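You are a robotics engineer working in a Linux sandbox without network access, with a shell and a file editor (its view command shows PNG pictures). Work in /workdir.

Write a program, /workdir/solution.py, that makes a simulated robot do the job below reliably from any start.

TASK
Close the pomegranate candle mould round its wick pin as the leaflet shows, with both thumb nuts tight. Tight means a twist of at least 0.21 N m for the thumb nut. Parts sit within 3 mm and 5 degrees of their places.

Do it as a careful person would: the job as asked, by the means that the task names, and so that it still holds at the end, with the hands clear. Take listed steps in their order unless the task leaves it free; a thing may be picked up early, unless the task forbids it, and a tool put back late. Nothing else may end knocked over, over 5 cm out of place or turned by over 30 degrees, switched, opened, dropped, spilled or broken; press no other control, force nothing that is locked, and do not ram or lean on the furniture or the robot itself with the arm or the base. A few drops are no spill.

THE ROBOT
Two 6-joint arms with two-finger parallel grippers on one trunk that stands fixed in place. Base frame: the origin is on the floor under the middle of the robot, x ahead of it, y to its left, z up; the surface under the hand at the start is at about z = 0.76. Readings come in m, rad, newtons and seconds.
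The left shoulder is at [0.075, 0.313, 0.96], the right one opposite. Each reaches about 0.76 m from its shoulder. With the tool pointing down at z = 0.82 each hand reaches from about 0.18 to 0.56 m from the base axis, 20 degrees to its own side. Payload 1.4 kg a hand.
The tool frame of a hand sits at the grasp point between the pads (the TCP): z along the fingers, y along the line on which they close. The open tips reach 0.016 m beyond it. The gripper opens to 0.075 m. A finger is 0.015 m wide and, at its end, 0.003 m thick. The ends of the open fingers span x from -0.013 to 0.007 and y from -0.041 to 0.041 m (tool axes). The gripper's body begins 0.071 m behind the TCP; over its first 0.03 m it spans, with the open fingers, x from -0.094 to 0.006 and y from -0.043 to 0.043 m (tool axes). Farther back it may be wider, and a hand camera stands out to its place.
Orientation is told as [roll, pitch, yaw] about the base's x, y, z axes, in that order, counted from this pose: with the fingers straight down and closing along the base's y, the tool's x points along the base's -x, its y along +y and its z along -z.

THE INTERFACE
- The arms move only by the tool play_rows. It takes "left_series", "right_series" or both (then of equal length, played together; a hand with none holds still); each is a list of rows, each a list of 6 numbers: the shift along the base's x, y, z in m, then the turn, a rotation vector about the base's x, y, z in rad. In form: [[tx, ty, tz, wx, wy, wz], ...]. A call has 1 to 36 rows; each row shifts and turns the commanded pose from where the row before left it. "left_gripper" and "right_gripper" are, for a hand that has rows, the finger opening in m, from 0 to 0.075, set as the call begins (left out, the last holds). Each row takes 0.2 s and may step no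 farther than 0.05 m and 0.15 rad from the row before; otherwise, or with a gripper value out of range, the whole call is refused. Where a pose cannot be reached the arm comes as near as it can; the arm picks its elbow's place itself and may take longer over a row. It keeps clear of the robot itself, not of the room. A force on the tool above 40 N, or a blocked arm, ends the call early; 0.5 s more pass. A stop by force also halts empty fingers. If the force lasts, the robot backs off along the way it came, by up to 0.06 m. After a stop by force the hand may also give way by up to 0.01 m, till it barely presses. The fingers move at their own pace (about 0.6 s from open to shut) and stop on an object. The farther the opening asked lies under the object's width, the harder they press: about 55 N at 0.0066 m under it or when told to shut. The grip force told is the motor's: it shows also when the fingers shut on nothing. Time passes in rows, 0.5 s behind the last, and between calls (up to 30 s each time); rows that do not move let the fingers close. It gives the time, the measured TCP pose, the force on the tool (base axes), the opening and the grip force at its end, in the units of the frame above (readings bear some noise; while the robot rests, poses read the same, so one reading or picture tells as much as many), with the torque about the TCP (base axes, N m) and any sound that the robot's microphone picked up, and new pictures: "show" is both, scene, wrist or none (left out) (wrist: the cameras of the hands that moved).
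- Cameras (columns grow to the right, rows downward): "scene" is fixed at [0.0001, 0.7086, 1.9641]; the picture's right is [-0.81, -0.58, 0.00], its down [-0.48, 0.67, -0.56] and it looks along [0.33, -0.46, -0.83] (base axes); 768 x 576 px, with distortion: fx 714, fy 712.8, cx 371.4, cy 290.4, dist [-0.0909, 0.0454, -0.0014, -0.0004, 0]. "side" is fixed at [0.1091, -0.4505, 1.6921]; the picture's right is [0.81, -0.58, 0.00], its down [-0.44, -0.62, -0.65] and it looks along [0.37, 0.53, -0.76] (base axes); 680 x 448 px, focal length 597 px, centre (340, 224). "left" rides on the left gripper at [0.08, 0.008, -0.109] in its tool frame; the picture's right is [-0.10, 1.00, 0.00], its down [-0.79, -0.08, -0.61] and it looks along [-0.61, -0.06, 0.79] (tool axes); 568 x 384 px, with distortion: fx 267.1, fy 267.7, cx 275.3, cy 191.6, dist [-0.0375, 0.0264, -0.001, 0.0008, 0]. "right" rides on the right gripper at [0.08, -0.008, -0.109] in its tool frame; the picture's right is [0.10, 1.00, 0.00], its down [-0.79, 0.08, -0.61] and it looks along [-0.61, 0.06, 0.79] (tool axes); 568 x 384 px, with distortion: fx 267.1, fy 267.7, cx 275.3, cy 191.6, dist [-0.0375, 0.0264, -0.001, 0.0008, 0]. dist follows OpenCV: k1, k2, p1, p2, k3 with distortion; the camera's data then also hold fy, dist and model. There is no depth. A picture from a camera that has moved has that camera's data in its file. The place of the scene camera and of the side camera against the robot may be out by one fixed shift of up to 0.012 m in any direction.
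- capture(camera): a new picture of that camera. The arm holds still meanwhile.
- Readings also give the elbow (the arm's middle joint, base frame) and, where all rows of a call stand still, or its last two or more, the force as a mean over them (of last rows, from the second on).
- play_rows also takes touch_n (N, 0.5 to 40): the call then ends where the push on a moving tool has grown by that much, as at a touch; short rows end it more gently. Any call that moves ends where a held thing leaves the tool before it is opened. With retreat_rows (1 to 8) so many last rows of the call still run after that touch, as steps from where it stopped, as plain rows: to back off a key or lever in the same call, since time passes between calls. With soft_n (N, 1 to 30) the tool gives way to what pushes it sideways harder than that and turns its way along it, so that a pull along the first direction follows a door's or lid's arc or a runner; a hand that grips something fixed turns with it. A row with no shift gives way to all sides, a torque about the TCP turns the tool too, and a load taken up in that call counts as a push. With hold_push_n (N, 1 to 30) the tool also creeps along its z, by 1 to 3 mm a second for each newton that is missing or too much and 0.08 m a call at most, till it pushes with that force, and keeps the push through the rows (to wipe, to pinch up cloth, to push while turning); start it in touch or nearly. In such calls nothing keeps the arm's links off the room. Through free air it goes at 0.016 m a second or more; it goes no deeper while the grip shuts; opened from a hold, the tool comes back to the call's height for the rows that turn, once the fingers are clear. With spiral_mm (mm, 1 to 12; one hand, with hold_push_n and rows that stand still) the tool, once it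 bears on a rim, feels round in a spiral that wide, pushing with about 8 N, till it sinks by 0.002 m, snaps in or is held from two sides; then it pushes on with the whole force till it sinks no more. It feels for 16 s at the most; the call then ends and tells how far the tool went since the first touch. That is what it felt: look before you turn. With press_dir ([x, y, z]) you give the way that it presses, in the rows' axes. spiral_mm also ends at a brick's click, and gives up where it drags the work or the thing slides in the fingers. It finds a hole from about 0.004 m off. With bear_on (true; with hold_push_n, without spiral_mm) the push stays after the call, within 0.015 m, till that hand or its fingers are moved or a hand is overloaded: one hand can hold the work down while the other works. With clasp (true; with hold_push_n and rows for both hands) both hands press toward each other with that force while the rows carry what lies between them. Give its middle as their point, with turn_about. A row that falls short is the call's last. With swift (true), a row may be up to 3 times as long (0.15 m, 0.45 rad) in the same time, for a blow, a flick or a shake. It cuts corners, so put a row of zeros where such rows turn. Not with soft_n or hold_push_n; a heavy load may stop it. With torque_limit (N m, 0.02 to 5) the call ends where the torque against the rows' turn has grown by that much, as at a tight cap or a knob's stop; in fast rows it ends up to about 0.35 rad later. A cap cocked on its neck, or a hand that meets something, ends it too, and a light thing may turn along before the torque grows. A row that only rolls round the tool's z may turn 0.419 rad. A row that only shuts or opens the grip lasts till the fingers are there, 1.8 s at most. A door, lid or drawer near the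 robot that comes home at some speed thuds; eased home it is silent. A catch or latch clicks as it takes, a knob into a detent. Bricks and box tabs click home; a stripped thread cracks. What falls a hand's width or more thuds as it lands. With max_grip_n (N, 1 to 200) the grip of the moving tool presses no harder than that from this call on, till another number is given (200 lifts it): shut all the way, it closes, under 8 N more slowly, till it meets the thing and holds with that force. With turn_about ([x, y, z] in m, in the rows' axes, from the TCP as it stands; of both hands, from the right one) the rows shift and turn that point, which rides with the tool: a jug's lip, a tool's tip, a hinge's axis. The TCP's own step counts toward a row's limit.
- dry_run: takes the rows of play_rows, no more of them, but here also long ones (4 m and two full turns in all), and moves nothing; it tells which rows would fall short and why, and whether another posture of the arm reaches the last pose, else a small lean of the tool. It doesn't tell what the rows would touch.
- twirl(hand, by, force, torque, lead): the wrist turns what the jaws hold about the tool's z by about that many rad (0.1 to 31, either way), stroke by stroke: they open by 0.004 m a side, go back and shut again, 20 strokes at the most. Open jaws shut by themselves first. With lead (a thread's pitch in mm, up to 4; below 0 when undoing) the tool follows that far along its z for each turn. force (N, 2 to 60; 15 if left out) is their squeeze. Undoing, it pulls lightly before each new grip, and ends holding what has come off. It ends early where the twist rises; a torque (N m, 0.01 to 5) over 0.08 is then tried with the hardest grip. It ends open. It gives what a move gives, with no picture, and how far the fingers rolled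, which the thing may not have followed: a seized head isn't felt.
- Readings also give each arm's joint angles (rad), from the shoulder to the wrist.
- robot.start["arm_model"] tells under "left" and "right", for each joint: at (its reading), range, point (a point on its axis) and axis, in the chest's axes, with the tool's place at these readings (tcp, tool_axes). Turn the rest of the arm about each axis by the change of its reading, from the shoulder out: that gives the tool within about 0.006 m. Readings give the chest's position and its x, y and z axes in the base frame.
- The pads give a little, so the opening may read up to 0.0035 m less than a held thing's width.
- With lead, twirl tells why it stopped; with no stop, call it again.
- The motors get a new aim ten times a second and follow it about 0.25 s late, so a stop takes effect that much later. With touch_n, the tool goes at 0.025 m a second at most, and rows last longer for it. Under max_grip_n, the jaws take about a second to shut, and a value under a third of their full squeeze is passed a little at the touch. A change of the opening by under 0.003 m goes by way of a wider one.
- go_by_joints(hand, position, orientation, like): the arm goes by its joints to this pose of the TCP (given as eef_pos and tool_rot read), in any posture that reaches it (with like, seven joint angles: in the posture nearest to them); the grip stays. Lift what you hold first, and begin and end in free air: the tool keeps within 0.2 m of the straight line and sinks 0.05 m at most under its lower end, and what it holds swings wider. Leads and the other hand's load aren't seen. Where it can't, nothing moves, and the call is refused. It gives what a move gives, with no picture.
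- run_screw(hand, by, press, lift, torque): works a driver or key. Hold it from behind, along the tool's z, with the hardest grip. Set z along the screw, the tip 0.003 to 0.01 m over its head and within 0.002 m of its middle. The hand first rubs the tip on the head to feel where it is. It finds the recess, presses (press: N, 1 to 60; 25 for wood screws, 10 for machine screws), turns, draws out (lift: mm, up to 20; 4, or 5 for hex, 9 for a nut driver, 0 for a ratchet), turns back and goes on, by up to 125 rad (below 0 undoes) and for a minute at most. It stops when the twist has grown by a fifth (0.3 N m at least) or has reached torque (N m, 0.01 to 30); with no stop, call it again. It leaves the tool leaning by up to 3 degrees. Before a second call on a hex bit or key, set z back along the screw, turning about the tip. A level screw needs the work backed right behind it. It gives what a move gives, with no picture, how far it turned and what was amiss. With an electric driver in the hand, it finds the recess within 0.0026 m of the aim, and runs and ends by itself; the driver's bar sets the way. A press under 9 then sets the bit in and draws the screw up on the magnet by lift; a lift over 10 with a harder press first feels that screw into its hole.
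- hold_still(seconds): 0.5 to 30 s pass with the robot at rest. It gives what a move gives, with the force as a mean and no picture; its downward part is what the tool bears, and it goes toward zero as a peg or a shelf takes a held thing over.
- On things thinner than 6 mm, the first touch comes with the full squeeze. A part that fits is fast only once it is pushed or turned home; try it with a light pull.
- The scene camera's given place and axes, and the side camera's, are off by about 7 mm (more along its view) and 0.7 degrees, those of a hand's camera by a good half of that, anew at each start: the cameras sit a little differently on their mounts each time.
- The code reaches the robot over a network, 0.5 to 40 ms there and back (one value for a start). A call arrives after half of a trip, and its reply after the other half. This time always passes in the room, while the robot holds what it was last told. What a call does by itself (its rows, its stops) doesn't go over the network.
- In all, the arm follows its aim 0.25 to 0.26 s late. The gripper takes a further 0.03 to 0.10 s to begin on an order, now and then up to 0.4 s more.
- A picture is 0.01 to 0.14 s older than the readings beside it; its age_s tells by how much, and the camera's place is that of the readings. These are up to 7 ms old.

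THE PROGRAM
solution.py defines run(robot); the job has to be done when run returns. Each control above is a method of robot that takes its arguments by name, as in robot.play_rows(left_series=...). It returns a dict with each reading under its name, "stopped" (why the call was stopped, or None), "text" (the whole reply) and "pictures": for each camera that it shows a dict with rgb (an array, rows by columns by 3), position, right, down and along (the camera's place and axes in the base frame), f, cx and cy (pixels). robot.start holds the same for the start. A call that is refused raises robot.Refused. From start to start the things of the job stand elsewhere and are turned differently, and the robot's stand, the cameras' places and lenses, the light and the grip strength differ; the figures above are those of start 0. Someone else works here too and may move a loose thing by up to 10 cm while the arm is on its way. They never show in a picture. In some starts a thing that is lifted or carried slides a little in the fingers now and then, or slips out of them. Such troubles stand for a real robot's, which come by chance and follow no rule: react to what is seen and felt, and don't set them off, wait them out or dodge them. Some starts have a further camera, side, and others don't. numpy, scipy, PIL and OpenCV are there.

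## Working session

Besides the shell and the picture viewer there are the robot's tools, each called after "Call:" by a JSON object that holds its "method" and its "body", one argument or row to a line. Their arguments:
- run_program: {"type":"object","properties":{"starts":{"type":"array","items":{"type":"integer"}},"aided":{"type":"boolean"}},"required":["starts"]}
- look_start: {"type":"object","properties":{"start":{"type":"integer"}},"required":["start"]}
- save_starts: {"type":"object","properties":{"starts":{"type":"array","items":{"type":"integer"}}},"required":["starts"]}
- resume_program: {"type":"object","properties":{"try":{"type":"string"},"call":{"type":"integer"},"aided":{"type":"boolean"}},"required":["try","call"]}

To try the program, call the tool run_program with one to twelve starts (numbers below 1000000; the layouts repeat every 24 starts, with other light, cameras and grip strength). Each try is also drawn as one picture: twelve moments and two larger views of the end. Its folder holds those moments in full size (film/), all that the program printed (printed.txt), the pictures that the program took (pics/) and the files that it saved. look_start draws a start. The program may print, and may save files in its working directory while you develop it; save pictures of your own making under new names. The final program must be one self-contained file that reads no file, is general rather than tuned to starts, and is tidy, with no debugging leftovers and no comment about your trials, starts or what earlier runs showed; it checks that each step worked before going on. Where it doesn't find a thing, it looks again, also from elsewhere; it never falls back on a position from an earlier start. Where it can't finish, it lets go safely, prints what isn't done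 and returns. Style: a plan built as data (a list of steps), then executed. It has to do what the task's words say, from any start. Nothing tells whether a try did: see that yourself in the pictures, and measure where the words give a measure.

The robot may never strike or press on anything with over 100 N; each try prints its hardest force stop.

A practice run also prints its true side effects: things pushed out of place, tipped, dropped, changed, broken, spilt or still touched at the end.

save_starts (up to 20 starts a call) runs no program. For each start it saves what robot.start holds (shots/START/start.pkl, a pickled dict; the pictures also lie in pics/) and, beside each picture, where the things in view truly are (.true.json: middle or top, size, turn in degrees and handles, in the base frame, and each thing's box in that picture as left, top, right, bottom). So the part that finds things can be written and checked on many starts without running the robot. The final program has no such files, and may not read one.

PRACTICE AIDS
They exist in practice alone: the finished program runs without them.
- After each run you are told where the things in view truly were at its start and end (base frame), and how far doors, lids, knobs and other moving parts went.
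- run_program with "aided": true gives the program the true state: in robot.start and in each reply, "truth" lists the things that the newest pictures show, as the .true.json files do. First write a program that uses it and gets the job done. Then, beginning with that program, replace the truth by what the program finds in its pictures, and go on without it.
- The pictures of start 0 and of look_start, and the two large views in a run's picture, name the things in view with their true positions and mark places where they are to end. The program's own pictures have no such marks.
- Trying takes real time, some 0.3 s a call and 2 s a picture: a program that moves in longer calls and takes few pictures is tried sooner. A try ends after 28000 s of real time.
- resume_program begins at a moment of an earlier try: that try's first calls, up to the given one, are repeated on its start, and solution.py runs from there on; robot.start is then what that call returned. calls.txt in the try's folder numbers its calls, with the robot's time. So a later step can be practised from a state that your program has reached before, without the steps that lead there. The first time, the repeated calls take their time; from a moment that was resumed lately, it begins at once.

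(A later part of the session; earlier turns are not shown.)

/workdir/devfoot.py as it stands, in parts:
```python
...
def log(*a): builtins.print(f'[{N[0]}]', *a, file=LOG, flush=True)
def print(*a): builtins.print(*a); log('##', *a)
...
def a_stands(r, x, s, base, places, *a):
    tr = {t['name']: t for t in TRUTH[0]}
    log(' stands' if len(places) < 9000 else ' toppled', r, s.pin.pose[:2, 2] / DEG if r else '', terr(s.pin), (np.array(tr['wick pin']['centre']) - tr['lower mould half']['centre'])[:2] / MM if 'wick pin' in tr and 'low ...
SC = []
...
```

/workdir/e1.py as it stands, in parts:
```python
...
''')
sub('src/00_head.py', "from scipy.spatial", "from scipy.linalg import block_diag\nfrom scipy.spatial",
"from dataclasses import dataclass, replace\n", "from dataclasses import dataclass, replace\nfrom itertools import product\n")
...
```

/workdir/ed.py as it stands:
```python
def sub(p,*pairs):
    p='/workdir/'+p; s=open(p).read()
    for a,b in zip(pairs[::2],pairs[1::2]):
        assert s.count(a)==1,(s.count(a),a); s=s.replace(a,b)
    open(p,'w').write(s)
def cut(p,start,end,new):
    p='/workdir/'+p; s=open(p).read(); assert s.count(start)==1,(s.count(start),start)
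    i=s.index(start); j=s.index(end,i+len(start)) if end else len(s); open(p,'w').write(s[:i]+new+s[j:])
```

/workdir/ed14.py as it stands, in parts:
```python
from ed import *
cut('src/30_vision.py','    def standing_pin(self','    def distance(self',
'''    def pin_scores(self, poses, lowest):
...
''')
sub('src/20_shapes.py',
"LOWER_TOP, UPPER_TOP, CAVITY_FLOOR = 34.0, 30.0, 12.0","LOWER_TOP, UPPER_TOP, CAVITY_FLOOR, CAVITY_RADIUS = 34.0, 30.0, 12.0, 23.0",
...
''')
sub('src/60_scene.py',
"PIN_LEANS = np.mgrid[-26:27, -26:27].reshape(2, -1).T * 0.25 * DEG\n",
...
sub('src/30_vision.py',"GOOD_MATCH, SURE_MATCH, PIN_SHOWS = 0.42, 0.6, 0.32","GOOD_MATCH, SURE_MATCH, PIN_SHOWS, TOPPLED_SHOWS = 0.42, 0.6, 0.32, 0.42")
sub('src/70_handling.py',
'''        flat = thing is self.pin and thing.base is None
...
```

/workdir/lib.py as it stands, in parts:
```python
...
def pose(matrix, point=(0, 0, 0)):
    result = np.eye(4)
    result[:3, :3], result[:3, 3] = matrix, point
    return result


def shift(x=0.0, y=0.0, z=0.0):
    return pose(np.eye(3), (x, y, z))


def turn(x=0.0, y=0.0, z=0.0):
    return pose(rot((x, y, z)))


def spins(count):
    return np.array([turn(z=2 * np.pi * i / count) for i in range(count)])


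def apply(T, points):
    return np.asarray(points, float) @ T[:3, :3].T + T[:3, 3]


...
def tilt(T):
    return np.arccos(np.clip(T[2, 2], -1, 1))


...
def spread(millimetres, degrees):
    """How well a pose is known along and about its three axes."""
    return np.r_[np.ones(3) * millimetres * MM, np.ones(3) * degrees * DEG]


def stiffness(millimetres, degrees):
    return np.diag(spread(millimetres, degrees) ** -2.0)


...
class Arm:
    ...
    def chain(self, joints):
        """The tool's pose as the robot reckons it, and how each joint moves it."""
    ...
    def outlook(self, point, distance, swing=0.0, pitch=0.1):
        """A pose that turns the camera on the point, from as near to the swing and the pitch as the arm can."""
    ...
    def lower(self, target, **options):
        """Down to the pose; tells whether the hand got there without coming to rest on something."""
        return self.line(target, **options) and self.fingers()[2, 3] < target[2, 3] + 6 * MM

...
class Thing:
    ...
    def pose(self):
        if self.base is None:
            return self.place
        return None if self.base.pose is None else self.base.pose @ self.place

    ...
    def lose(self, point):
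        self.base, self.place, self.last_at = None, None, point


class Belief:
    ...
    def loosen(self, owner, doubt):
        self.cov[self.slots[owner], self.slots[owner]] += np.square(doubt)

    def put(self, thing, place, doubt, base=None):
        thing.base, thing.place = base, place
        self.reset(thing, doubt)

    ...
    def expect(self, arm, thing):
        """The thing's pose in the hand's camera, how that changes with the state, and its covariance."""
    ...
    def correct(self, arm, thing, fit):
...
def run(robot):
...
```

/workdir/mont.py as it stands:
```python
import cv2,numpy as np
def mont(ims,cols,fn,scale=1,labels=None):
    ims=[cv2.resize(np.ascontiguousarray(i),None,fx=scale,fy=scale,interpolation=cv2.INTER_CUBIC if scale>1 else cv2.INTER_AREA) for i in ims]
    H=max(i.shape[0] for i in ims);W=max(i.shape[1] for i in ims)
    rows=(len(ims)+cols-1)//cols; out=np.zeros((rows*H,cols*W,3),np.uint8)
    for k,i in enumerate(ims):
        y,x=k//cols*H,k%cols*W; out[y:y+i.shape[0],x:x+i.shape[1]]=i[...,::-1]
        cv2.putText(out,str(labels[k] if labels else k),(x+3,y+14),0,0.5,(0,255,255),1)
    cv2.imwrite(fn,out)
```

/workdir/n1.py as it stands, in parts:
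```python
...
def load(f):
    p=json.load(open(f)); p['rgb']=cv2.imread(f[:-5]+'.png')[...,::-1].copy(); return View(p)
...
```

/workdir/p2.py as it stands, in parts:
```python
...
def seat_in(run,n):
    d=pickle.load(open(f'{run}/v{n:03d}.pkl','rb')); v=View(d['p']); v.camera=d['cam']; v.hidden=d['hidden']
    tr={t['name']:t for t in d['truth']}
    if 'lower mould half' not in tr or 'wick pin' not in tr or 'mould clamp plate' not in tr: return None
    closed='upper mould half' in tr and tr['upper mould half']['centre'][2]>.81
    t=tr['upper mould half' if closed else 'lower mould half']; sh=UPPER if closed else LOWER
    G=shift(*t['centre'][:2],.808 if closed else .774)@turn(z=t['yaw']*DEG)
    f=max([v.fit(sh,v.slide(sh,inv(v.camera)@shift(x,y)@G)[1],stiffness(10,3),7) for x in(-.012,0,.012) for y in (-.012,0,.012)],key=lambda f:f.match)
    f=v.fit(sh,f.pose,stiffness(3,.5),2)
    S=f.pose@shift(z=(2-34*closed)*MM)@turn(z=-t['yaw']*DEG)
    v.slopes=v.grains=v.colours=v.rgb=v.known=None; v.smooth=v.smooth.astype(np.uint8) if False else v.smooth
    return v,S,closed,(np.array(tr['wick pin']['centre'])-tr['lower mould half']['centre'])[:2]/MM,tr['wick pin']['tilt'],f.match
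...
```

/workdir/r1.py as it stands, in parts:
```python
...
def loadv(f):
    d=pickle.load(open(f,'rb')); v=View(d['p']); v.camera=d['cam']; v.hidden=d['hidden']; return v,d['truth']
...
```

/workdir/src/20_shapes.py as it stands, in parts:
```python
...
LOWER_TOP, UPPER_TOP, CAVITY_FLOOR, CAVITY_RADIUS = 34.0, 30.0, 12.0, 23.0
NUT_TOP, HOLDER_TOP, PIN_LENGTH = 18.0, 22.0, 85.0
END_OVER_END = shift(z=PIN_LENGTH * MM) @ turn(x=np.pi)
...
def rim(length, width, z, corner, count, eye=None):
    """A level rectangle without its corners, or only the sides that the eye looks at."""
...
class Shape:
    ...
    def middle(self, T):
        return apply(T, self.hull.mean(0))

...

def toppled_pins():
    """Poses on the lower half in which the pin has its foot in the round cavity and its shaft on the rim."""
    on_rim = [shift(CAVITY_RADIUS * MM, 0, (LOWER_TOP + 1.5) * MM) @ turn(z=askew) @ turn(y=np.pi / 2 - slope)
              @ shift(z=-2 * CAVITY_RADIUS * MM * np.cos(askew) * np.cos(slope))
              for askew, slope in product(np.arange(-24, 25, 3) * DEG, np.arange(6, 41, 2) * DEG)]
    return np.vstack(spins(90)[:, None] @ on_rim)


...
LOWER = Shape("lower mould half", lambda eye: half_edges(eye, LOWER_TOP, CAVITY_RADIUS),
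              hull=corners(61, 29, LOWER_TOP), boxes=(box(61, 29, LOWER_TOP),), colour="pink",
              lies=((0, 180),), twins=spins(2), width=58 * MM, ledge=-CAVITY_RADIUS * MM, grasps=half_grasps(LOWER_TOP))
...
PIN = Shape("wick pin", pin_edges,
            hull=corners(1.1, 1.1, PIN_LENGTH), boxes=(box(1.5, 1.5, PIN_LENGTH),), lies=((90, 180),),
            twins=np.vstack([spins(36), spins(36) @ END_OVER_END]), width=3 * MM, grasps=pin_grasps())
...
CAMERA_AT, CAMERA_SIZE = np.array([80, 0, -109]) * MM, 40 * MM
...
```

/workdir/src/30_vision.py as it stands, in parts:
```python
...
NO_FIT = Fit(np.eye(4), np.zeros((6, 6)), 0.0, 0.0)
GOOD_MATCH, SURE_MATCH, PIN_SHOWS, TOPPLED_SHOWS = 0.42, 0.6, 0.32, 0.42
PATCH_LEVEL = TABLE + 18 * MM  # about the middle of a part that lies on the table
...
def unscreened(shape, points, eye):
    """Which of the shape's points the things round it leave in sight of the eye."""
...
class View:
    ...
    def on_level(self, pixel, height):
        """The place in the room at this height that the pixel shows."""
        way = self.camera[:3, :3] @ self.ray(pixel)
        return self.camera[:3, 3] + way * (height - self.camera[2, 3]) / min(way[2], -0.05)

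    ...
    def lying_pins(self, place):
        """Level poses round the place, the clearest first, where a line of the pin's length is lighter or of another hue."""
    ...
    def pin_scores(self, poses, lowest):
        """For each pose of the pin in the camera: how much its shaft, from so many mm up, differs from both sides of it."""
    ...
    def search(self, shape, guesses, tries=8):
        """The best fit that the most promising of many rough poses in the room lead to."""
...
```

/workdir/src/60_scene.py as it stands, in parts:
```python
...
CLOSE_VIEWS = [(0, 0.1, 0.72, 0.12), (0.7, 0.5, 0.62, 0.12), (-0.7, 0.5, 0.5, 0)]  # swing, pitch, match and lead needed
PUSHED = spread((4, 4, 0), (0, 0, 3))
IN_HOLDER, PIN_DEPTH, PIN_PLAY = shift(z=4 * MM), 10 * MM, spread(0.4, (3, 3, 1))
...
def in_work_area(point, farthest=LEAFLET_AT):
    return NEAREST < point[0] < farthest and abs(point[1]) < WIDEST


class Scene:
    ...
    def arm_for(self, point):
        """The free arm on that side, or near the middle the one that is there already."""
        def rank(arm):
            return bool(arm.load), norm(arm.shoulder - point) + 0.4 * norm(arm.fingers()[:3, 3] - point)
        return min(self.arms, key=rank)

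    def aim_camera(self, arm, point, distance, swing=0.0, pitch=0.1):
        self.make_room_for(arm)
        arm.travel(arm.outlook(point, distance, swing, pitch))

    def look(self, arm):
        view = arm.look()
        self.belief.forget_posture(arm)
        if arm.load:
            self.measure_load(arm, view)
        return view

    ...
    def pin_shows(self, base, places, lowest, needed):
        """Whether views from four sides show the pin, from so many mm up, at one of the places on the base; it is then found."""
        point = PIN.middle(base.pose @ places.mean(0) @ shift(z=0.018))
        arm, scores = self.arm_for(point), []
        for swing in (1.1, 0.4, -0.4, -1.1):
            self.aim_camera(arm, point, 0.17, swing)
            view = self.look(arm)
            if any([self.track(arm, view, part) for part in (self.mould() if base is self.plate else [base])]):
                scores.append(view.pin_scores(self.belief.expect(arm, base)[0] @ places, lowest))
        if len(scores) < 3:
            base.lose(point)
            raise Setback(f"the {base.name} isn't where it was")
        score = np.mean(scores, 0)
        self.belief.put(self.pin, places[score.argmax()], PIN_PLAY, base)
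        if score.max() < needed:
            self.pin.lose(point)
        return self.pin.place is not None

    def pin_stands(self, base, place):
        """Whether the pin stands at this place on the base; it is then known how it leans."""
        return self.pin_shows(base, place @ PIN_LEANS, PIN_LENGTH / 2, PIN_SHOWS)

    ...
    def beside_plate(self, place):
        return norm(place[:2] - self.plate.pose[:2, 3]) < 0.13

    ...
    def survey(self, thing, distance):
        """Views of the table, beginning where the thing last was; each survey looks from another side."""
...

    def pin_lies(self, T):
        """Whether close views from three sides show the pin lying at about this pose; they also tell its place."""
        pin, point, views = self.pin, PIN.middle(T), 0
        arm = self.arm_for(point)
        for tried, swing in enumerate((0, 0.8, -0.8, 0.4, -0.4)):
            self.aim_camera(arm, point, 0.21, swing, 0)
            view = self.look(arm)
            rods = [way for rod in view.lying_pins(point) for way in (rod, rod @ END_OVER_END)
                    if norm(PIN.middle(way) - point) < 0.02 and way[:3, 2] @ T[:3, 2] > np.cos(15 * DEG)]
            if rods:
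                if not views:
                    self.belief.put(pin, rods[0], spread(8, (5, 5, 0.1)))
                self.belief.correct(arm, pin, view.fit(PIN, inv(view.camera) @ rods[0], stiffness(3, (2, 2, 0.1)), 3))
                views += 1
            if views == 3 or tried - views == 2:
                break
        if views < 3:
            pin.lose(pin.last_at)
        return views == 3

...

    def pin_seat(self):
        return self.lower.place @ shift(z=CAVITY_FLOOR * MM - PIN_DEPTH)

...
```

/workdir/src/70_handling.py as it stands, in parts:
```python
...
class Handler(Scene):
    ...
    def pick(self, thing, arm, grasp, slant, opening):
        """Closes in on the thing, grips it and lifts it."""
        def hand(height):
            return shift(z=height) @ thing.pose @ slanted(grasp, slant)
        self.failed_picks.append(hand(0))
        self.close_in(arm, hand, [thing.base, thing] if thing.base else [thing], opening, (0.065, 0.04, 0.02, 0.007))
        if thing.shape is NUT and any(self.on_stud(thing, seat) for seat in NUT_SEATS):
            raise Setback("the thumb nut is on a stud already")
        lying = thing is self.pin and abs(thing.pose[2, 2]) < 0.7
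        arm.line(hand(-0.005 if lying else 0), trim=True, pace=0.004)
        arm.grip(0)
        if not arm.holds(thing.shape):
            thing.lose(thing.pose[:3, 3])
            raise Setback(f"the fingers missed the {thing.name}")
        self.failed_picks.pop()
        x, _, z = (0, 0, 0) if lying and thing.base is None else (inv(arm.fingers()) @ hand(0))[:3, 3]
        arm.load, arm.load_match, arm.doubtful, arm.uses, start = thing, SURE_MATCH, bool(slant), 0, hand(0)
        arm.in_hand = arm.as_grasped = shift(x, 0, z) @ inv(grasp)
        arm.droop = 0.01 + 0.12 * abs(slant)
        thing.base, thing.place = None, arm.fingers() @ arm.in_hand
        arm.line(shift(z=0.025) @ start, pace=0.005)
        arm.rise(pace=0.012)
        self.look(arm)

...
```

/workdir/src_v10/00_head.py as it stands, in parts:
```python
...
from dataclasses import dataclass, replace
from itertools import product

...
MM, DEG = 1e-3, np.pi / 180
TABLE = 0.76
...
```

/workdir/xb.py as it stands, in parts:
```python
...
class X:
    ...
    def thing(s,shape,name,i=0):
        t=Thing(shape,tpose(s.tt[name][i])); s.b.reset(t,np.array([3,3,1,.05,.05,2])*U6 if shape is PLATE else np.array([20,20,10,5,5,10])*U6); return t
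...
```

View /workdir/v/a.png

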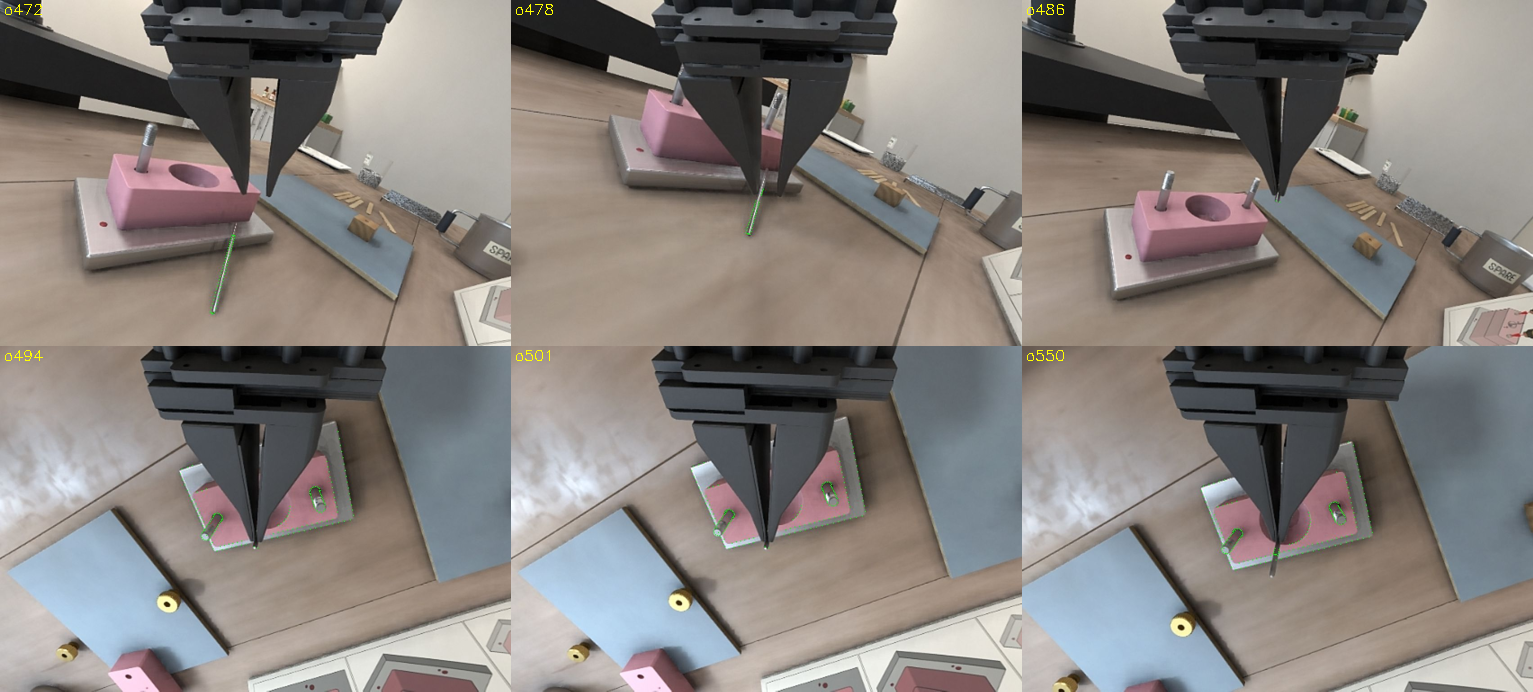

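```bash
cd /workdir; for r in $(ls runs | grep _start | cut -d_ -f1 | sort -u); do n=$(ls -d runs/${r}_start* | wc -l); echo "$r n=$n $(cat runs/${r}_start*/printed.txt 2>/dev/null | grep -o "the [a-z ]* slipped" | sort | uniq -c | tr -s ' ' | tr '\n' ';')"; done
```

```text
v9: draw_near + 3-view accept; final md5 69cfa41fe32c04cafe13f2660f6d012b  -
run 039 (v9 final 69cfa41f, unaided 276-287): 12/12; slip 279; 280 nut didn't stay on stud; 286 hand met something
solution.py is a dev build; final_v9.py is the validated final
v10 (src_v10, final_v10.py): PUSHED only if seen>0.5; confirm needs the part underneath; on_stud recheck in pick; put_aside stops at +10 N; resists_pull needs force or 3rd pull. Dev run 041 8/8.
002 n=1 
004 n=1 
005 n=1 
006 n=4 
007 n=1 
008 n=1 
009 n=1 
010 n=1 
011 n=1 
012 n=1 
013 n=1 
014 n=1 
015 n=3 
016 n=1  1 the thumb nut slipped;
017 n=2  1 the thumb nut slipped;
018 n=2 
019 n=1 
020 n=1 
021 n=1 
022 n=12  1 the thumb nut slipped;
023 n=12  1 the lower mould half slipped; 4 the thumb nut slipped; 1 the upper mould half slipped;
024 n=1 
025 n=1 
026 n=12 
027 n=1 
028 n=1 
029 n=8  8 the wick pin slipped;
030 n=12  11 the wick pin slipped;
031 n=12  1 the lower mould half slipped; 3 the thumb nut slipped;
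032 n=8  17 the thumb nut slipped;
033 n=8  9 the wick pin slipped;
034 n=12  3 the thumb nut slipped;
035 n=2  1 the thumb nut slipped;
036 n=12  1 the lower mould half slipped; 4 the thumb nut slipped; 2 the upper mould half slipped;
037 n=12  2 the lower mould half slipped; 2 the thumb nut slipped; 1 the upper mould half slipped;
038 n=12  5 the thumb nut slipped;
039 n=12  1 the thumb nut slipped;
040 n=12  1 the lower mould half slipped; 3 the thumb nut slipped;
041 n=8  1 the lower mould half slipped; 3 the thumb nut slipped;
042 n=12  5 the thumb nut slipped; 1 the upper mould half slipped;
043 n=1 
044 n=1 
045 n=1 
046 n=1 
047 n=6  2 the wick pin slipped;
```

```bash
cd /workdir; for f in runs/047_start*/log.txt runs/033_start*/log.txt; do awk -v f=$f '/wick pin m/ && !/MISS/ {m=m" "$4} / lies /{ if ($3=="True") print substr(f,6,14), m, $0; m=""} /grasp|stands|toppled|STEP|##/{m=""}' $f; done | cut -c1-170
```

```text
047_start3/log  m0.62 m0.64 m0.73 [175]  lies True [515.9  83.5 767. ] err[-5.6 -6.4  2.4] tilt 90.4/90
047_start4/log  m0.58 m0.52 m0.50 [468]  lies True [535.   27.8 767. ] err[ 2.4 -1.5  7.4] tilt 83.3/102
047_start408/l  m0.62 m0.57 m0.60 [191]  lies True [525.6 116.8 767. ] err[ 1.5 -5.1  2. ] tilt 80.6/80
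047_start408/l  m0.39 m0.40 m0.43 [393]  lies True [ 556.9 -329.2  767. ] err[  25.6 -411.7    8.1] tilt 87.6/90
047_start408/l  m0.40 m0.38 m0.39 [410]  lies True [ 554.6 -332.7  767. ] err[  25.5 -410.8    6.8] tilt 88.4/90
047_start408/l  m0.40 m0.36 m0.36 [427]  lies True [ 553.2 -330.6  767. ] err[  27.3 -411.8    2.3] tilt 93.7/90
047_start6/log  m0.39 m0.40 m0.33 [497]  lies True [ 563.8 -403.9  767. ] err[  57.9 -406.8   -1.9] tilt 92.7/90
047_start6/log  m0.38 m0.38 m0.33 [523]  lies True [ 563.6 -410.1  767. ] err[  56.3 -408.7   -0.9] tilt 92.8/90
047_start6/log  m0.41 m0.38 m0.33 [540]  lies True [ 563.8 -402.2  767. ] err[  52.4 -411.3    4.9] tilt 93.6/90
047_start9/log  m0.38 m0.37 m0.37 [270]  lies True [ 559.7 -343.1  767. ] err[  26.7 -396.1    0.7] tilt 90.6/103
047_start9/log  m0.41 m0.38 m0.34 [287]  lies True [ 558.7 -373.3  767. ] err[  29.8 -406.5   -7.7] tilt 89.6/103
047_start9/log  m0.37 m0.39 m0.37 [304]  lies True [ 559.5 -367.9  767. ] err[  27.  -399.4   -1. ] tilt 90.9/103
047_start9/log  m0.38 m0.42 m0.36 [321]  lies True [ 557.3 -363.7  767. ] err[  30.  -403.5   -8.9] tilt 90.4/103
033_start11/lo  m0.71 m0.71 m0.66 [187]  lies True [584.1  19.3 767. ] err[4.1 9.5 2.2] tilt 90.5/90
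033_start12/lo  m0.57 m0.60 m0.55 [154]  lies True [581.6 158.3 767. ] err[-7.6 -8.6  3.8] tilt 99.2/101
033_start12/lo  m0.72 m0.72 m0.72 [318]  lies True [377.4 -13.6 809.6] err[18.7 -7.5 33. ] tilt 90.8/90
033_start12/lo  m0.67 m0.67 m0.64 [358]  lies True [359.9  -5.1 767. ] err[-1.9 -6.3  3.3] tilt 88.0/90
033_start12/lo  m0.72 m0.72 m0.72 [428]  lies True [381.1  -5.1 809.8] err[-141.8  -20.7   22.3] tilt 89.8/101
033_start12/lo  m0.77 m0.79 m0.81 [480]  lies True [ 418.2 -124.5  809.9] err[-113.7 -125.4   37.2] tilt 91.6/101
033_start12/lo  m0.69 m0.64 m0.67 [524]  lies True [528.9  -1.5 767. ] err[ -8.  -10.    5.1] tilt 96.4/101
033_start15/lo  m0.53 m0.65 m0.50 [150]  lies True [658.3 219.9 767. ] err[-1.4  5.2  1.7] tilt 90.7/90
033_start21/lo  m0.59 m0.57 m0.59 [177]  lies True [540.1 159.7 767. ] err[ 3.  -1.1 -0.3] tilt 80.1/101
033_start21/lo  m0.66 m0.65 m0.61 [218]  lies True [270.9 -58.3 767. ] err[3.3 0.4 7.1] tilt 91.1/90
033_start3/log  m0.57 m0.68 m0.80 [138]  lies True [552.5 222.8 767. ] err[-5.8  1.8 -6.9] tilt 93.3/90
033_start3/log  m0.73 m0.66 m0.80 [349]  lies True [267.8 -58.6 767. ] err[-5.9 -2.8  4.2] tilt 91.4/90
033_start3/log  m0.74 m0.72 m0.58 [476]  lies True [445.6  95.9 809.6] err[-7.4  0.2  2. ] tilt 88.8/90
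033_start5/log  m0.58 m0.54 m0.65 [254]  lies True [481.5  61.8 810. ] err[-6.8 -3.1  0.4] tilt 90.4/90
033_start8/log  m0.58 m0.64 m0.79 [186]  lies True [487.7 -58.2 809.2] err[ 7.1 -4.1  2.1] tilt 88.3/90
```

```bash
cd /workdir; ls -t *.py | head -12; cat r1.py | head -30; cat $(ls -t [tu]*.py | head -1); cat src/10_geometry.py src/50_belief.py | grep -v '^$'
```

```text
mv.py
solution.py
lib.py
xbowl.py
devfoot.py
ed14.py
ed13.py
u1.py
s4.py
xpin.py
mp.py
final_v10.py
import sys,pickle,cv2,numpy as np
from lib import *
from mont import mont
np.set_printoptions(precision=1,suppress=True,linewidth=200)
class S(Scene):
    def __init__(s): s.plate=Thing(PLATE); s.plate.place=shift(.44,.02,.76); s.things=[]
s=S()
def loadv(f):
    d=pickle.load(open(f,'rb')); v=View(d['p']); v.camera=d['cam']; v.hidden=d['hidden']; return v,d['truth']
def over(v,sh,T,c,r=36,k=6):
    u=v.project(sh.middle(T)).astype(int); P,px,n=v.lay(sh,T)
    im=cv2.copyMakeBorder(v.rgb,r,r,r,r,0)[u[1]:u[1]+2*r,u[0]:u[0]+2*r]; im=cv2.resize(im,None,fx=k,fy=k,interpolation=cv2.INTER_CUBIC); a=im.copy()
    for q in px: cv2.circle(im,tuple(((q-u+r+.5)*k).astype(int)),2,c,-1)
    return a[::-1,::-1].copy(),im[::-1,::-1].copy()
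if __name__=='__main__':
    ims,tags=[],[]
    for n in sys.argv[2:]:
        v,tr=loadv(f'runs/{sys.argv[1]}/v{n}.pkl')
        t=[t for t in tr if t['name']=='thumb nut' and t['centre'][0]>.7][0]; print(t)
        p=min(v.patches('yellow',PATCH_AREAS['yellow']),key=lambda p:norm(p-t['centre']))
        fits=s.recognise(v,p,'yellow'); k,f=max(fits.items(),key=lambda i:i[1].match)
        T=v.camera@f.pose; print(n,k[1],'%.2f'%f.match,NUT.middle(T)/MM,'tilt',tilt(T)/DEG,'dist',v.distance(p))
        ims+=over(v,NUT,f.pose,(0,255,0)); tags+=[n,'%.2f'%f.match]
    mont(ims,4,'v/a.png',.85,tags)
import sys,pickle,json,cv2,numpy as np
from lib import *
from mont import mont
np.set_printoptions(precision=1,suppress=True,linewidth=200)
def pic(run,n):
    d=json.load(open(f'runs/{run}/pics/{n}.json')); d['rgb']=cv2.imread(f'runs/{run}/pics/{n}.png')[...,::-1].copy(); return d
class R:
    start=pickle.load(open('shots/0/start.pkl','rb'))
    def capture(s,camera): return {'pictures':{camera:s.p}}
r=R(); arm=Arm(r,'left'); run='042_start408'
r.p=pic(run,'001_left'); print(arm.find_fingers())
arm.opening=0.0016
arm.load=Thing(PIN)
sc=Scene.__new__(Scene); ims=[];tags=[]
for lean in (15,):
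  for dx,dz in ((0,0),(1,0),(-1,0),(0,1),(0,-1)):
    g=grasps([(0,0,55)],[lean],0)[0]
    arm.in_hand=arm.as_grasped=shift(dx*MM,0,dz*MM)@inv(g); a0=arm.in_hand; arm.load_match=SURE_MATCH
    for n in ('149_left','152_left','158_left'):
        r.p=pic(run,n); v=arm.look(); sc.measure_load(arm,v)
        print(dx,dz,n,'%.2f'%arm.load_match,gap_between(a0,arm.in_hand)/spread(1,1), 'as_grasped moved' if arm.as_grasped is not a0 else '')
        if (dx,dz)==(0,0) or 0:
            T=inv(arm.lens)@arm.in_hand; P,px,_=v.lay(PIN,T); k=6; x0,y0=225,90
            im=cv2.resize(v.rgb[y0:y0+110,x0:x0+100],None,fx=k,fy=k,interpolation=cv2.INTER_CUBIC)
            for q in px[v.shown(PIN,T,P)]: cv2.circle(im,tuple(((q-(x0,y0)+.5)*k).astype(int)),2,(0,255,0),-1)
            ims.append(im[::-1,::-1]); tags.append(n)
mont(ims,3,'v/a.png',.8,tags)
# ---------------------------------------------------------------- geometry
# A pose is a 4 x 4 matrix; a step is a shift and a rotation vector.
def rot(vector):
    return cv2.Rodrigues(np.asarray(vector, float))[0]
def rotvec(matrix):
    return Rotation.from_matrix(matrix.reshape(-1, 3, 3)).as_rotvec().reshape(matrix.shape[:-1])
def pose(matrix, point=(0, 0, 0)):
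    result = np.eye(4)
    result[:3, :3], result[:3, 3] = matrix, point
    return result
def shift(x=0.0, y=0.0, z=0.0):
    return pose(np.eye(3), (x, y, z))
def turn(x=0.0, y=0.0, z=0.0):
    return pose(rot((x, y, z)))
def spins(count):
    return np.array([turn(z=2 * np.pi * i / count) for i in range(count)])
def apply(T, points):
    return np.asarray(points, float) @ T[:3, :3].T + T[:3, 3]
def nudged(T, step):
    """T after a step in its own axes."""
    return T @ pose(rot(step[3:]), step[:3])
def step_between(A, B):
    """The step from A to B in the axes of A."""
    D = inv(A) @ B
    return np.r_[D[:3, 3], rotvec(D[:3, :3])]
def gap_between(A, B):
    """The step from A to B in the base's axes, as a row takes it."""
    return np.concatenate([B[..., :3, 3] - A[..., :3, 3], rotvec(B[..., :3, :3] @ A[..., :3, :3].swapaxes(-1, -2))], -1)
def cross_matrix(vector):
    return np.cross(np.eye(3), vector)
def adjoint(T):
    """Turns a step of the pose T into the step of the frame that T is given in."""
    R = T[:3, :3]
    return np.block([[R, cross_matrix(T[:3, 3]) @ R], [0 * R, R]])
def unit(vector):
    return np.asarray(vector, float) / (norm(vector, axis=-1, keepdims=True) + 1e-12)
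def heading(vector):
    return np.arctan2(vector[..., 1], vector[..., 0])
def tilt(T):
    return np.arccos(np.clip(T[2, 2], -1, 1))
def upright(T):
    return shift(*T[:3, 3]) @ turn(z=heading(T[:3, 0]))
def hand_pose(point, yaw, pitch):
    """Fingers down at the point and leaning ahead by the pitch; the camera is behind them, seen along the yaw."""
    return shift(*point) @ turn(z=yaw) @ turn(y=np.pi - pitch)
def spread(millimetres, degrees):
    """How well a pose is known along and about its three axes."""
    return np.r_[np.ones(3) * millimetres * MM, np.ones(3) * degrees * DEG]
def stiffness(millimetres, degrees):
    return np.diag(spread(millimetres, degrees) ** -2.0)
# ---------------------------------------------------------------- what is known
FIT_NOISE = np.diag(spread(0.2, 0.15) ** 2)
class Thing:
    """A part. Its place is its pose on the base that it stands on, or in the room; None while it isn't found."""
    def __init__(self, shape):
        self.shape, self.name = shape, shape.name
        self.base = self.place = self.last_at = None
    @property
    def pose(self):
        if self.base is None:
            return self.place
        return None if self.base.pose is None else self.base.pose @ self.place
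    def nudge(self, step):
        if self.place is not None:
            self.place = nudged(self.place, step)
    def lose(self, point):
        self.base, self.place, self.last_at = None, None, point
class Belief:
    """A Kalman filter over the arms' hidden errors and the things' places."""
    def __init__(self):
        self.slots, self.cov = {}, np.zeros((0, 0))
    def reset(self, owner, doubt):
        if owner not in self.slots:
            self.slots[owner] = len(self.cov) + np.arange(len(doubt))
            self.cov = np.pad(self.cov, (0, len(doubt)))
        slot = self.slots[owner]
        self.cov[slot], self.cov[:, slot] = 0, 0
        self.loosen(owner, doubt)
    def loosen(self, owner, doubt):
        self.cov[self.slots[owner], self.slots[owner]] += np.square(doubt)
    def put(self, thing, place, doubt, base=None):
        thing.base, thing.place = base, place
        self.reset(thing, doubt)
    def forget_posture(self, arm):
        """The part of an arm's error that goes with its posture fades as it moves on."""
        kept = np.exp(-norm(arm.joints - arm.seen_from))
        slot = self.slots[arm][-6:]
        self.cov[slot] *= kept
        self.cov[:, slot] *= kept
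        self.cov[slot, slot] += (1 - kept ** 2) * WANDER ** 2
        arm.errors[-6:] *= kept
        arm.seen_from = arm.joints
    def expect(self, arm, thing):
        """The thing's pose in the hand's camera, how that changes with the state, and its covariance."""
        def in_camera(errors):
            return inv(arm.fingers(None, errors) @ arm.lens) @ thing.pose
        T, H = in_camera(arm.errors), np.zeros((6, len(self.cov)))
        for column, step in zip(self.slots[arm], 1e-5 * np.eye(len(arm.errors))):
            H[:, column] = step_between(T, in_camera(arm.errors + step)) / 1e-5
        H[:, self.slots[thing]] = np.eye(6)
        if thing.base:
            H[:, self.slots[thing.base]] = adjoint(inv(thing.place))
        return T, H, H @ self.cov @ H.T
    def surprise(self, arm, thing, fit):
        """How many standard deviations the fit lies from what was expected."""
        T, _, cov = self.expect(arm, thing)
        miss = step_between(fit.pose, T)
        return np.sqrt(abs(miss @ np.linalg.solve(np.eye(6) + fit.info @ (cov + FIT_NOISE), fit.info) @ miss))
    def correct(self, arm, thing, fit):
        info = np.linalg.solve(np.eye(6) + fit.info @ FIT_NOISE, fit.info)
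        total = np.zeros(len(self.cov))
        for _ in range(3):
            T, H, cov = self.expect(arm, thing)
            gain = self.cov @ H.T @ np.linalg.solve(np.eye(6) + info @ cov, info)
            step = gain @ (H @ total - step_between(fit.pose, T)) - total
            total += step
            for owner, slot in self.slots.items():
                owner.nudge(step[slot])
        self.cov -= gain @ H @ self.cov
        self.cov = (self.cov + self.cov.T) / 2
```

```bash
cd /workdir; cat > ed15.py <<'E'
from ed import *
cut('src/20_shapes.py', 'def toppled_pins():', '\n\nLEANS = ', '''def fallen_pins():
    """Poses on the lower half in which the pin lies level, or has its foot in the round cavity and its shaft on the rim."""
    on_top = shift(z=(LOWER_TOP + 1.5) * MM)
    on_rim = [shift(CAVITY_RADIUS * MM) @ turn(z=askew) @ turn(y=np.pi / 2 - slope)
              @ shift(z=-2 * CAVITY_RADIUS * MM * np.cos(askew) * np.cos(slope))
              for askew, slope in product(np.arange(-24, 25, 3) * DEG, np.arange(6, 41, 2) * DEG)]
    across = [shift(x * MM, y * MM) @ turn(y=np.pi / 2) for x, y in product(range(-60, 61, 5), np.arange(0, 60, 1.25))]
    level = np.vstack(spins(180)[:, None] @ across)
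    level = level[(abs(level[:, :2, 3]) < (0.058, 0.026)).all(1)] @ shift(z=-PIN_LENGTH / 2 * MM)
    return on_top @ np.vstack([*spins(90)[:, None] @ on_rim, level])
''')
sub('src/30_vision.py', 'TOPPLED_SHOWS', 'FALLEN_SHOWS')
sub('src/60_scene.py',
'''                scores.append(view.pin_scores(self.belief.expect(arm, base)[0] @ places, lowest))
''', '''                poses = self.belief.expect(arm, base)[0] @ places
                scores.append(np.concatenate([view.pin_scores(some, lowest) for some in np.array_split(poses, 20)]))
''',
'''PUSHED = spread''', '''PIN_VIEWS = [(swing, pitch) for pitch in (0, -0.35) for swing in (0, 0.8, -0.8, 0.4, -0.4, 1.3, -1.3)]
ROUND_PLATE = np.array([(0, 62, 0), (0, -62, 0), (92, 0, 0), (-92, 0, 0)]) * MM
PUSHED = spread''')
cut('src/60_scene.py', '    def pin_lies(self, T):', '    def pin_seat(self):', '''    def clearest_views(self, arm, points):
        """Swings and pitches for a look at the points, those first from which the other things hide the fewest."""
        def hidden(view):
            return (~unscreened(room, points, apply(arm.outlook(points.mean(0), 0.21, *view), CAMERA_AT))).sum()
        others = [thing for thing in self.things if thing.pose is not None and thing is not self.pin]
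        room = replace(PIN, screens=[(thing.pose, ends) for thing in others for ends in thing.shape.boxes])
        return sorted(PIN_VIEWS, key=hidden)

    def pin_lies(self, T):
        """Whether close views from three sides show the pin lying at about this pose; they also tell its place."""
        pin, point, views = self.pin, PIN.middle(T), 0
        arm = self.arm_for(point)
        for tried, (swing, pitch) in enumerate(self.clearest_views(arm, apply(T, PIN.hull))):
            self.aim_camera(arm, point, 0.21, swing, pitch)
            view = self.look(arm)
            rods = [way for rod in view.lying_pins(point) for way in (rod, rod @ END_OVER_END)
                    if norm(PIN.middle(way) - point) < 0.02 and way[:3, 2] @ T[:3, 2] > np.cos(15 * DEG)]
            fit = view.fit(PIN, inv(view.camera) @ rods[0], stiffness(3, (2, 2, 0.1)), 3) if rods else NO_FIT
            if fit.match > GOOD_MATCH:
                if not views:
                    self.belief.put(pin, rods[0], spread(8, (5, 5, 0.1)))
                self.belief.correct(arm, pin, fit)
                views += 1
            if views == 3 or tried - views == 2:
                break
        if views < 3:
            pin.lose(pin.last_at)
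        return views == 3

    def rods(self, view):
        """What may be the pin, lying on the table; the plate's own edges don't count."""
        rods = view.lying_pins(view.on_level(view.size * (0.5, 0.3), TABLE + 7 * MM))
        return [rod for rod in rods if in_work_area(PIN.middle(rod))
                and (abs(apply(inv(self.plate.pose) @ rod, PIN.hull)[:, :2]) > (0.09, 0.06)).any()]

    def look_round_plate(self):
        for point in apply(self.plate.pose, ROUND_PLATE):
            arm = self.arm_for(point)
            self.aim_camera(arm, point, 0.22, *self.clearest_views(arm, point[None])[0])
            yield self.look(arm)

    def find_pin(self):
        """The pin stands in its holder at first; once lost, it may stand there or in the mould, or lie somewhere."""
        pin, last, tried = self.pin, self.pin.last_at, []
        if last is None:
            self.belief.put(pin, IN_HOLDER, PIN_PLAY, self.holder)
            return
        for base, place in [(self.holder, IN_HOLDER)] + [(self.plate, self.pin_seat())] * (self.lower.base is self.plate):
            if norm((base.pose @ place)[:2, 3] - last[:2]) < 0.12 and self.pin_stands(base, place):
                return
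            pin.lose(last)
        if self.lower.base is self.plate and self.beside_plate(last):
            if self.pin_shows(self.plate, self.lower.place @ fallen_pins(), 4, FALLEN_SHOWS):
                self.belief.loosen(pin, spread((0.7, 0.7, 3), 0))
                return
        for view in chain(self.look_round_plate() if self.beside_plate(last) else [], self.survey(pin, 0.22)):
            for rod in self.rods(view):
                if all(norm(PIN.middle(rod) - other) > 0.02 for other in tried):
                    tried.append(PIN.middle(rod))
                    if self.pin_lies(rod):
                        return

''')
sub('src/00_head.py', 'from itertools import product', 'from itertools import chain, product')
sub('src/70_handling.py', '''        arm.load, arm.load_match, arm.doubtful, arm.uses, start = thing, SURE_MATCH, bool(slant), 0, hand(0)
''', '''        blind = lying and PIN.middle(inv(grasp))[0] < 0 and abs(thing.pose[2, 2]) > 0.06  # askew, and hidden by the fingers
        arm.load, arm.load_match, arm.doubtful, arm.uses, start = thing, SURE_MATCH, bool(slant or blind), 0, hand(0)
''')
sub('devfoot.py', "'scores', ' '.join('%.2f' % sc[np.mean(SC, 0).argmax()] for sc in SC)); SC.clear()", "'scores', ' '.join('%.2f' % sc[np.mean(S, 0).argmax()] for sc in S)); SC.clear()",
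 "    tr = {t['name']: t for t in TRUTH[0]}\n", "    tr = {t['name']: t for t in TRUTH[0]}; S = np.concatenate(SC).reshape(-1, len(places))\n")
E
PYTHONPATH=. python3 ed15.py; sh build.sh; cat s4.py | head -40
```

```text
import glob,re,numpy as np
n=0;rows=[];ms=[]
for f in sorted(glob.glob('runs/03[3-9]_*/log.txt')+glob.glob('runs/04*_*/log.txt')):
    L=open(f).read().split('\n'); cur=[]
    for l in L+['grasp']:
        g=re.search(r'held m(\S+) \[(.*?)\] w(\S+) ?(err\[(.*?)\] tilt (\S+)/(\S+))?',l)
        if g and float(g[3])<4:
            cur.append((l.split()[0],float(g[1]),np.array(g[2].split(),float),np.array(g[5].split(),float) if g[4] else None,g[6],g[7]))
        elif 'grasp' in l and cur:
            rows.append((f.split('/')[1],cur)); cur=[]
print(len(rows), 'aided', sum(r[1][0][3] is not None for r in rows))
ms=np.array([c[1] for r in rows for c in r[1]]); print('match pct',np.percentile(ms,[0,1,5,25,50,75]))
for f,cur in rows:
    big=any(abs(c[2][[0,2]]).max()>3 or abs(c[2][4])>2 or 0<c[1]<0.5 for c in cur)
    e=[c[3] for c in cur if c[3] is not None]
    odd=any(c[3] is not None and (abs(c[3][2])>5 or (c[5] not in ('None',None) and abs(float(c[4])-float(c[5]))>2.5 and float(c[4])<60)) for c in cur)
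    if big or odd:
        print(f,'BIG' if big else '','ODD' if odd else '')
        for c in cur[:5]: print('     ',c[0],c[1],c[2][[0,2,4]],c[3],c[4],c[5])
```

```bash
cd /workdir; cat > w1.py <<'E'
import sys,glob,re,time,os
from r1 import *
t=time.time(); H=fallen_pins(); print(len(H),'%.1fs'%(time.time()-t))
for f in sorted(glob.glob('runs/047_*/log.txt')+glob.glob('runs/033_*/log.txt')+glob.glob('runs/04[3-6]_*/log.txt')):
    looks=[]; run=os.path.dirname(f)
    for l in open(f):
        if ' look ' in l: looks.append(int(l[1:l.index(']')]))
        if (' toppled ' in l) or ('033' in f and ' stands False' in l):
            sc=[]; t=time.time()
            for n in looks[-4:]:
                if not os.path.exists(f'{run}/v{n:03d}.pkl'): continue
                v,tr=loadv(f'{run}/v{n:03d}.pkl'); tr={x['name']:x for x in tr}
                if 'lower mould half' not in tr: continue
                lo=tr['lower mould half']; T=shift(*np.array(lo['centre'])-(0,0,.017))@turn(z=lo['yaw']*DEG)
                if norm(T[:2,3]-v.on_level(v.size*(.5,.3),.8)[:2])>.07: continue
                ft=v.search(LOWER,[T]); 
                if ft.match<.5: continue
                P=ft.pose@H; sc.append(np.concatenate([v.pin_scores(s_,4) for s_ in np.array_split(P,20)])); pin=tr.get('wick pin')
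            if len(sc)<3: continue
            m=np.mean(sc,0); b=m.argmax(); c=apply(T@H[b],(0,0,.0425))
            print(run[5:],looks[-1],'best %.2f'%m[b],np.array(sc)[:,b].round(2).tolist(),'tilt %.0f'%(tilt(H[b])/DEG),'true',pin and pin['tilt'],'err',pin and (c-pin['centre'])/MM,'%.0fs'%(time.time()-t),flush=True)
E
python3 - <<'E'
import pickle
print(pickle.load(open('/workdir/runs/047_start1/v164.pkl','rb'))['truth'][:3])
E
```

```text
[{'name': 'mould clamp plate', 'centre': [0.447, 0.057, 0.803], 'size': [0.16, 0.1, 0.085], 'yaw': 179.0, 'tilt': 0, 'foot_top_z': [0.76, 0.845]}, {'name': 'lower mould half', 'centre': [0.447, 0.057, 0.791], 'size': [0.122, 0.058, 0.034], 'yaw': -1.0, 'tilt': 0, 'foot_top_z': [0.774, 0.808]}, {'name': 'wick pin', 'centre': [0.409, 0.063, 0.809], 'size': [0.003, 0.003, 0.085], 'yaw': -96.0, 'tilt': 90, 'foot_top_z': [0.807, 0.812]}]
```

```bash
cd /workdir; timeout 560 python3 w1.py
```

```text
115748 0.1s
033_start11 175 best 0.42 [0.4099999964237213, 0.5299999713897705, 0.49000000953674316, 0.23999999463558197] tilt 90 true 90 err [-107.6 -127.2   48.5] 7s
033_start12 291 best 0.22 [0.3799999952316284, 0.4399999976158142, 0.029999999329447746, 0.05000000074505806] tilt 90 true 90 err [ 91.8 -58.3  48.5] 7s
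033_start12 303 best 0.24 [0.38999998569488525, 0.41999998688697815, 0.029999999329447746, 0.12999999523162842] tilt 90 true 90 err [ 91.8 -58.3  48.5] 6s
033_start12 346 best 0.30 [0.20000000298023224, 0.3700000047683716, 0.3400000035762787, 0.28999999165534973] tilt 90 true 90 err [ 93.6 -52.7  48.5] 6s
033_start12 413 best 0.23 [0.05999999865889549, 0.18000000715255737, 0.15000000596046448, 0.5099999904632568] tilt 90 true 101 err [-76.4  11.9  40.5] 6s
033_start12 455 best 0.23 [0.07999999821186066, 0.27000001072883606, 0.10000000149011612, 0.4699999988079071] tilt 90 true 101 err [-75.6  14.3  40.5] 6s
033_start12 508 best 0.21 [0.10000000149011612, 0.25999999046325684, 0.10000000149011612, 0.3700000047683716] tilt 90 true 101 err [-75.6  14.3  40.5] 6s
033_start21 153 best 0.34 [0.4300000071525574, 0.4099999964237213, 0.20999999344348907, 0.30000001192092896] tilt 90 true 101 err [-52.  -39.   39.5] 6s
033_start3 443 best 0.67 [0.6100000143051147, 0.6399999856948853, 0.7400000095367432, 0.6899999976158142] tilt 90 true 90 err [ 0.9 -3.   0.5] 6s
033_start3 455 best 0.67 [0.6000000238418579, 0.6399999856948853, 0.7200000286102295, 0.7400000095367432] tilt 90 true 90 err [ 0.9 -3.   0.5] 6s
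033_start5 138 best 0.47 [0.5400000214576721, 0.18000000715255737, 0.550000011920929, 0.6200000047683716] tilt 90 true 90 err [-2.1  3.9  0.5] 6s
033_start5 242 best 0.49 [0.4300000071525574, 0.23000000417232513, 0.5299999713897705, 0.7799999713897705] tilt 90 true 90 err [-1.7 -0.3  0.5] 6s
033_start8 140 best 0.64 [0.41999998688697815, 0.7400000095367432, 0.7599999904632568] tilt 90 true 90 err [-0.3  1.4  0.5] 5s
047_start1 164 best 0.66 [0.5699999928474426, 0.5600000023841858, 0.699999988079071, 0.800000011920929] tilt 90 true 90 err [3.8 1.9 0.5] 6s
047_start1 203 best 0.68 [0.6000000238418579, 0.5199999809265137, 0.7400000095367432, 0.8500000238418579] tilt 90 true 90 err [3.7 1.  0.5] 6s
047_start1 230 best 0.66 [0.6100000143051147, 0.49000000953674316, 0.75, 0.8100000023841858] tilt 90 true 90 err [3.7 1.  0.5] 6s
047_start3 157 best 0.29 [0.3400000035762787, 0.46000000834465027, 0.10999999940395355, 0.25] tilt 90 true 90 err [-44.    4.7  48.5] 6s
047_start3 335 best 0.61 [0.5299999713897705, 0.5600000023841858, 0.6299999952316284, 0.7200000286102295] tilt 90 true 90 err [ 3.2 -4.7  0.5] 6s
047_start4 197 best 0.34 [0.36000001430511475, 0.47999998927116394, 0.4000000059604645, 0.12999999523162842] tilt 90 true 102 err [-41.6  15.   39.5] 6s
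047_start4 316 best 0.35 [0.4000000059604645, 0.5099999904632568, 0.3700000047683716, 0.10999999940395355] tilt 90 true 102 err [-40.6  19.9  39.5] 6s
047_start4 453 best 0.31 [0.3700000047683716, 0.4300000071525574, 0.3400000035762787, 0.09000000357627869] tilt 90 true 102 err [-40.6  19.9  39.5] 6s
047_start4 588 best 0.82 [0.8299999833106995, 0.8100000023841858, 0.8399999737739563, 0.8100000023841858] tilt 90 true 90 err [-1.6  3.4  0.5] 6s
047_start408 167 best 0.29 [0.3400000035762787, 0.4300000071525574, 0.10000000149011612, 0.2800000011920929] tilt 90 true 80 err [-48.9 -27.   40.5] 6s
047_start408 304 best 0.29 [0.2800000011920929, 0.4099999964237213, 0.27000001072883606, 0.20999999344348907] tilt 90 true 90 err [-56.5  18.1  48.5] 6s
047_start6 156 best 0.73 [0.7200000286102295, 0.6499999761581421, 0.699999988079071, 0.8399999737739563] tilt 62 true 62 err [-0.5 -0.4  0.4] 6s
047_start6 305 best 0.66 [0.6000000238418579, 0.5799999833106995, 0.6000000238418579, 0.8500000238418579] tilt 90 true 90 err [ 1.6 -2.8  0.5] 6s
047_start6 377 best 0.29 [0.4399999976158142, 0.49000000953674316, 0.029999999329447746, 0.2199999988079071] tilt 90 true 90 err [-44.   -5.   48.5] 6s
047_start9 175 best 0.32 [0.46000000834465027, 0.47999998927116394, 0.10000000149011612, 0.2199999988079071] tilt 90 true 103 err [-47.4  -3.8  39.5] 6s
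```

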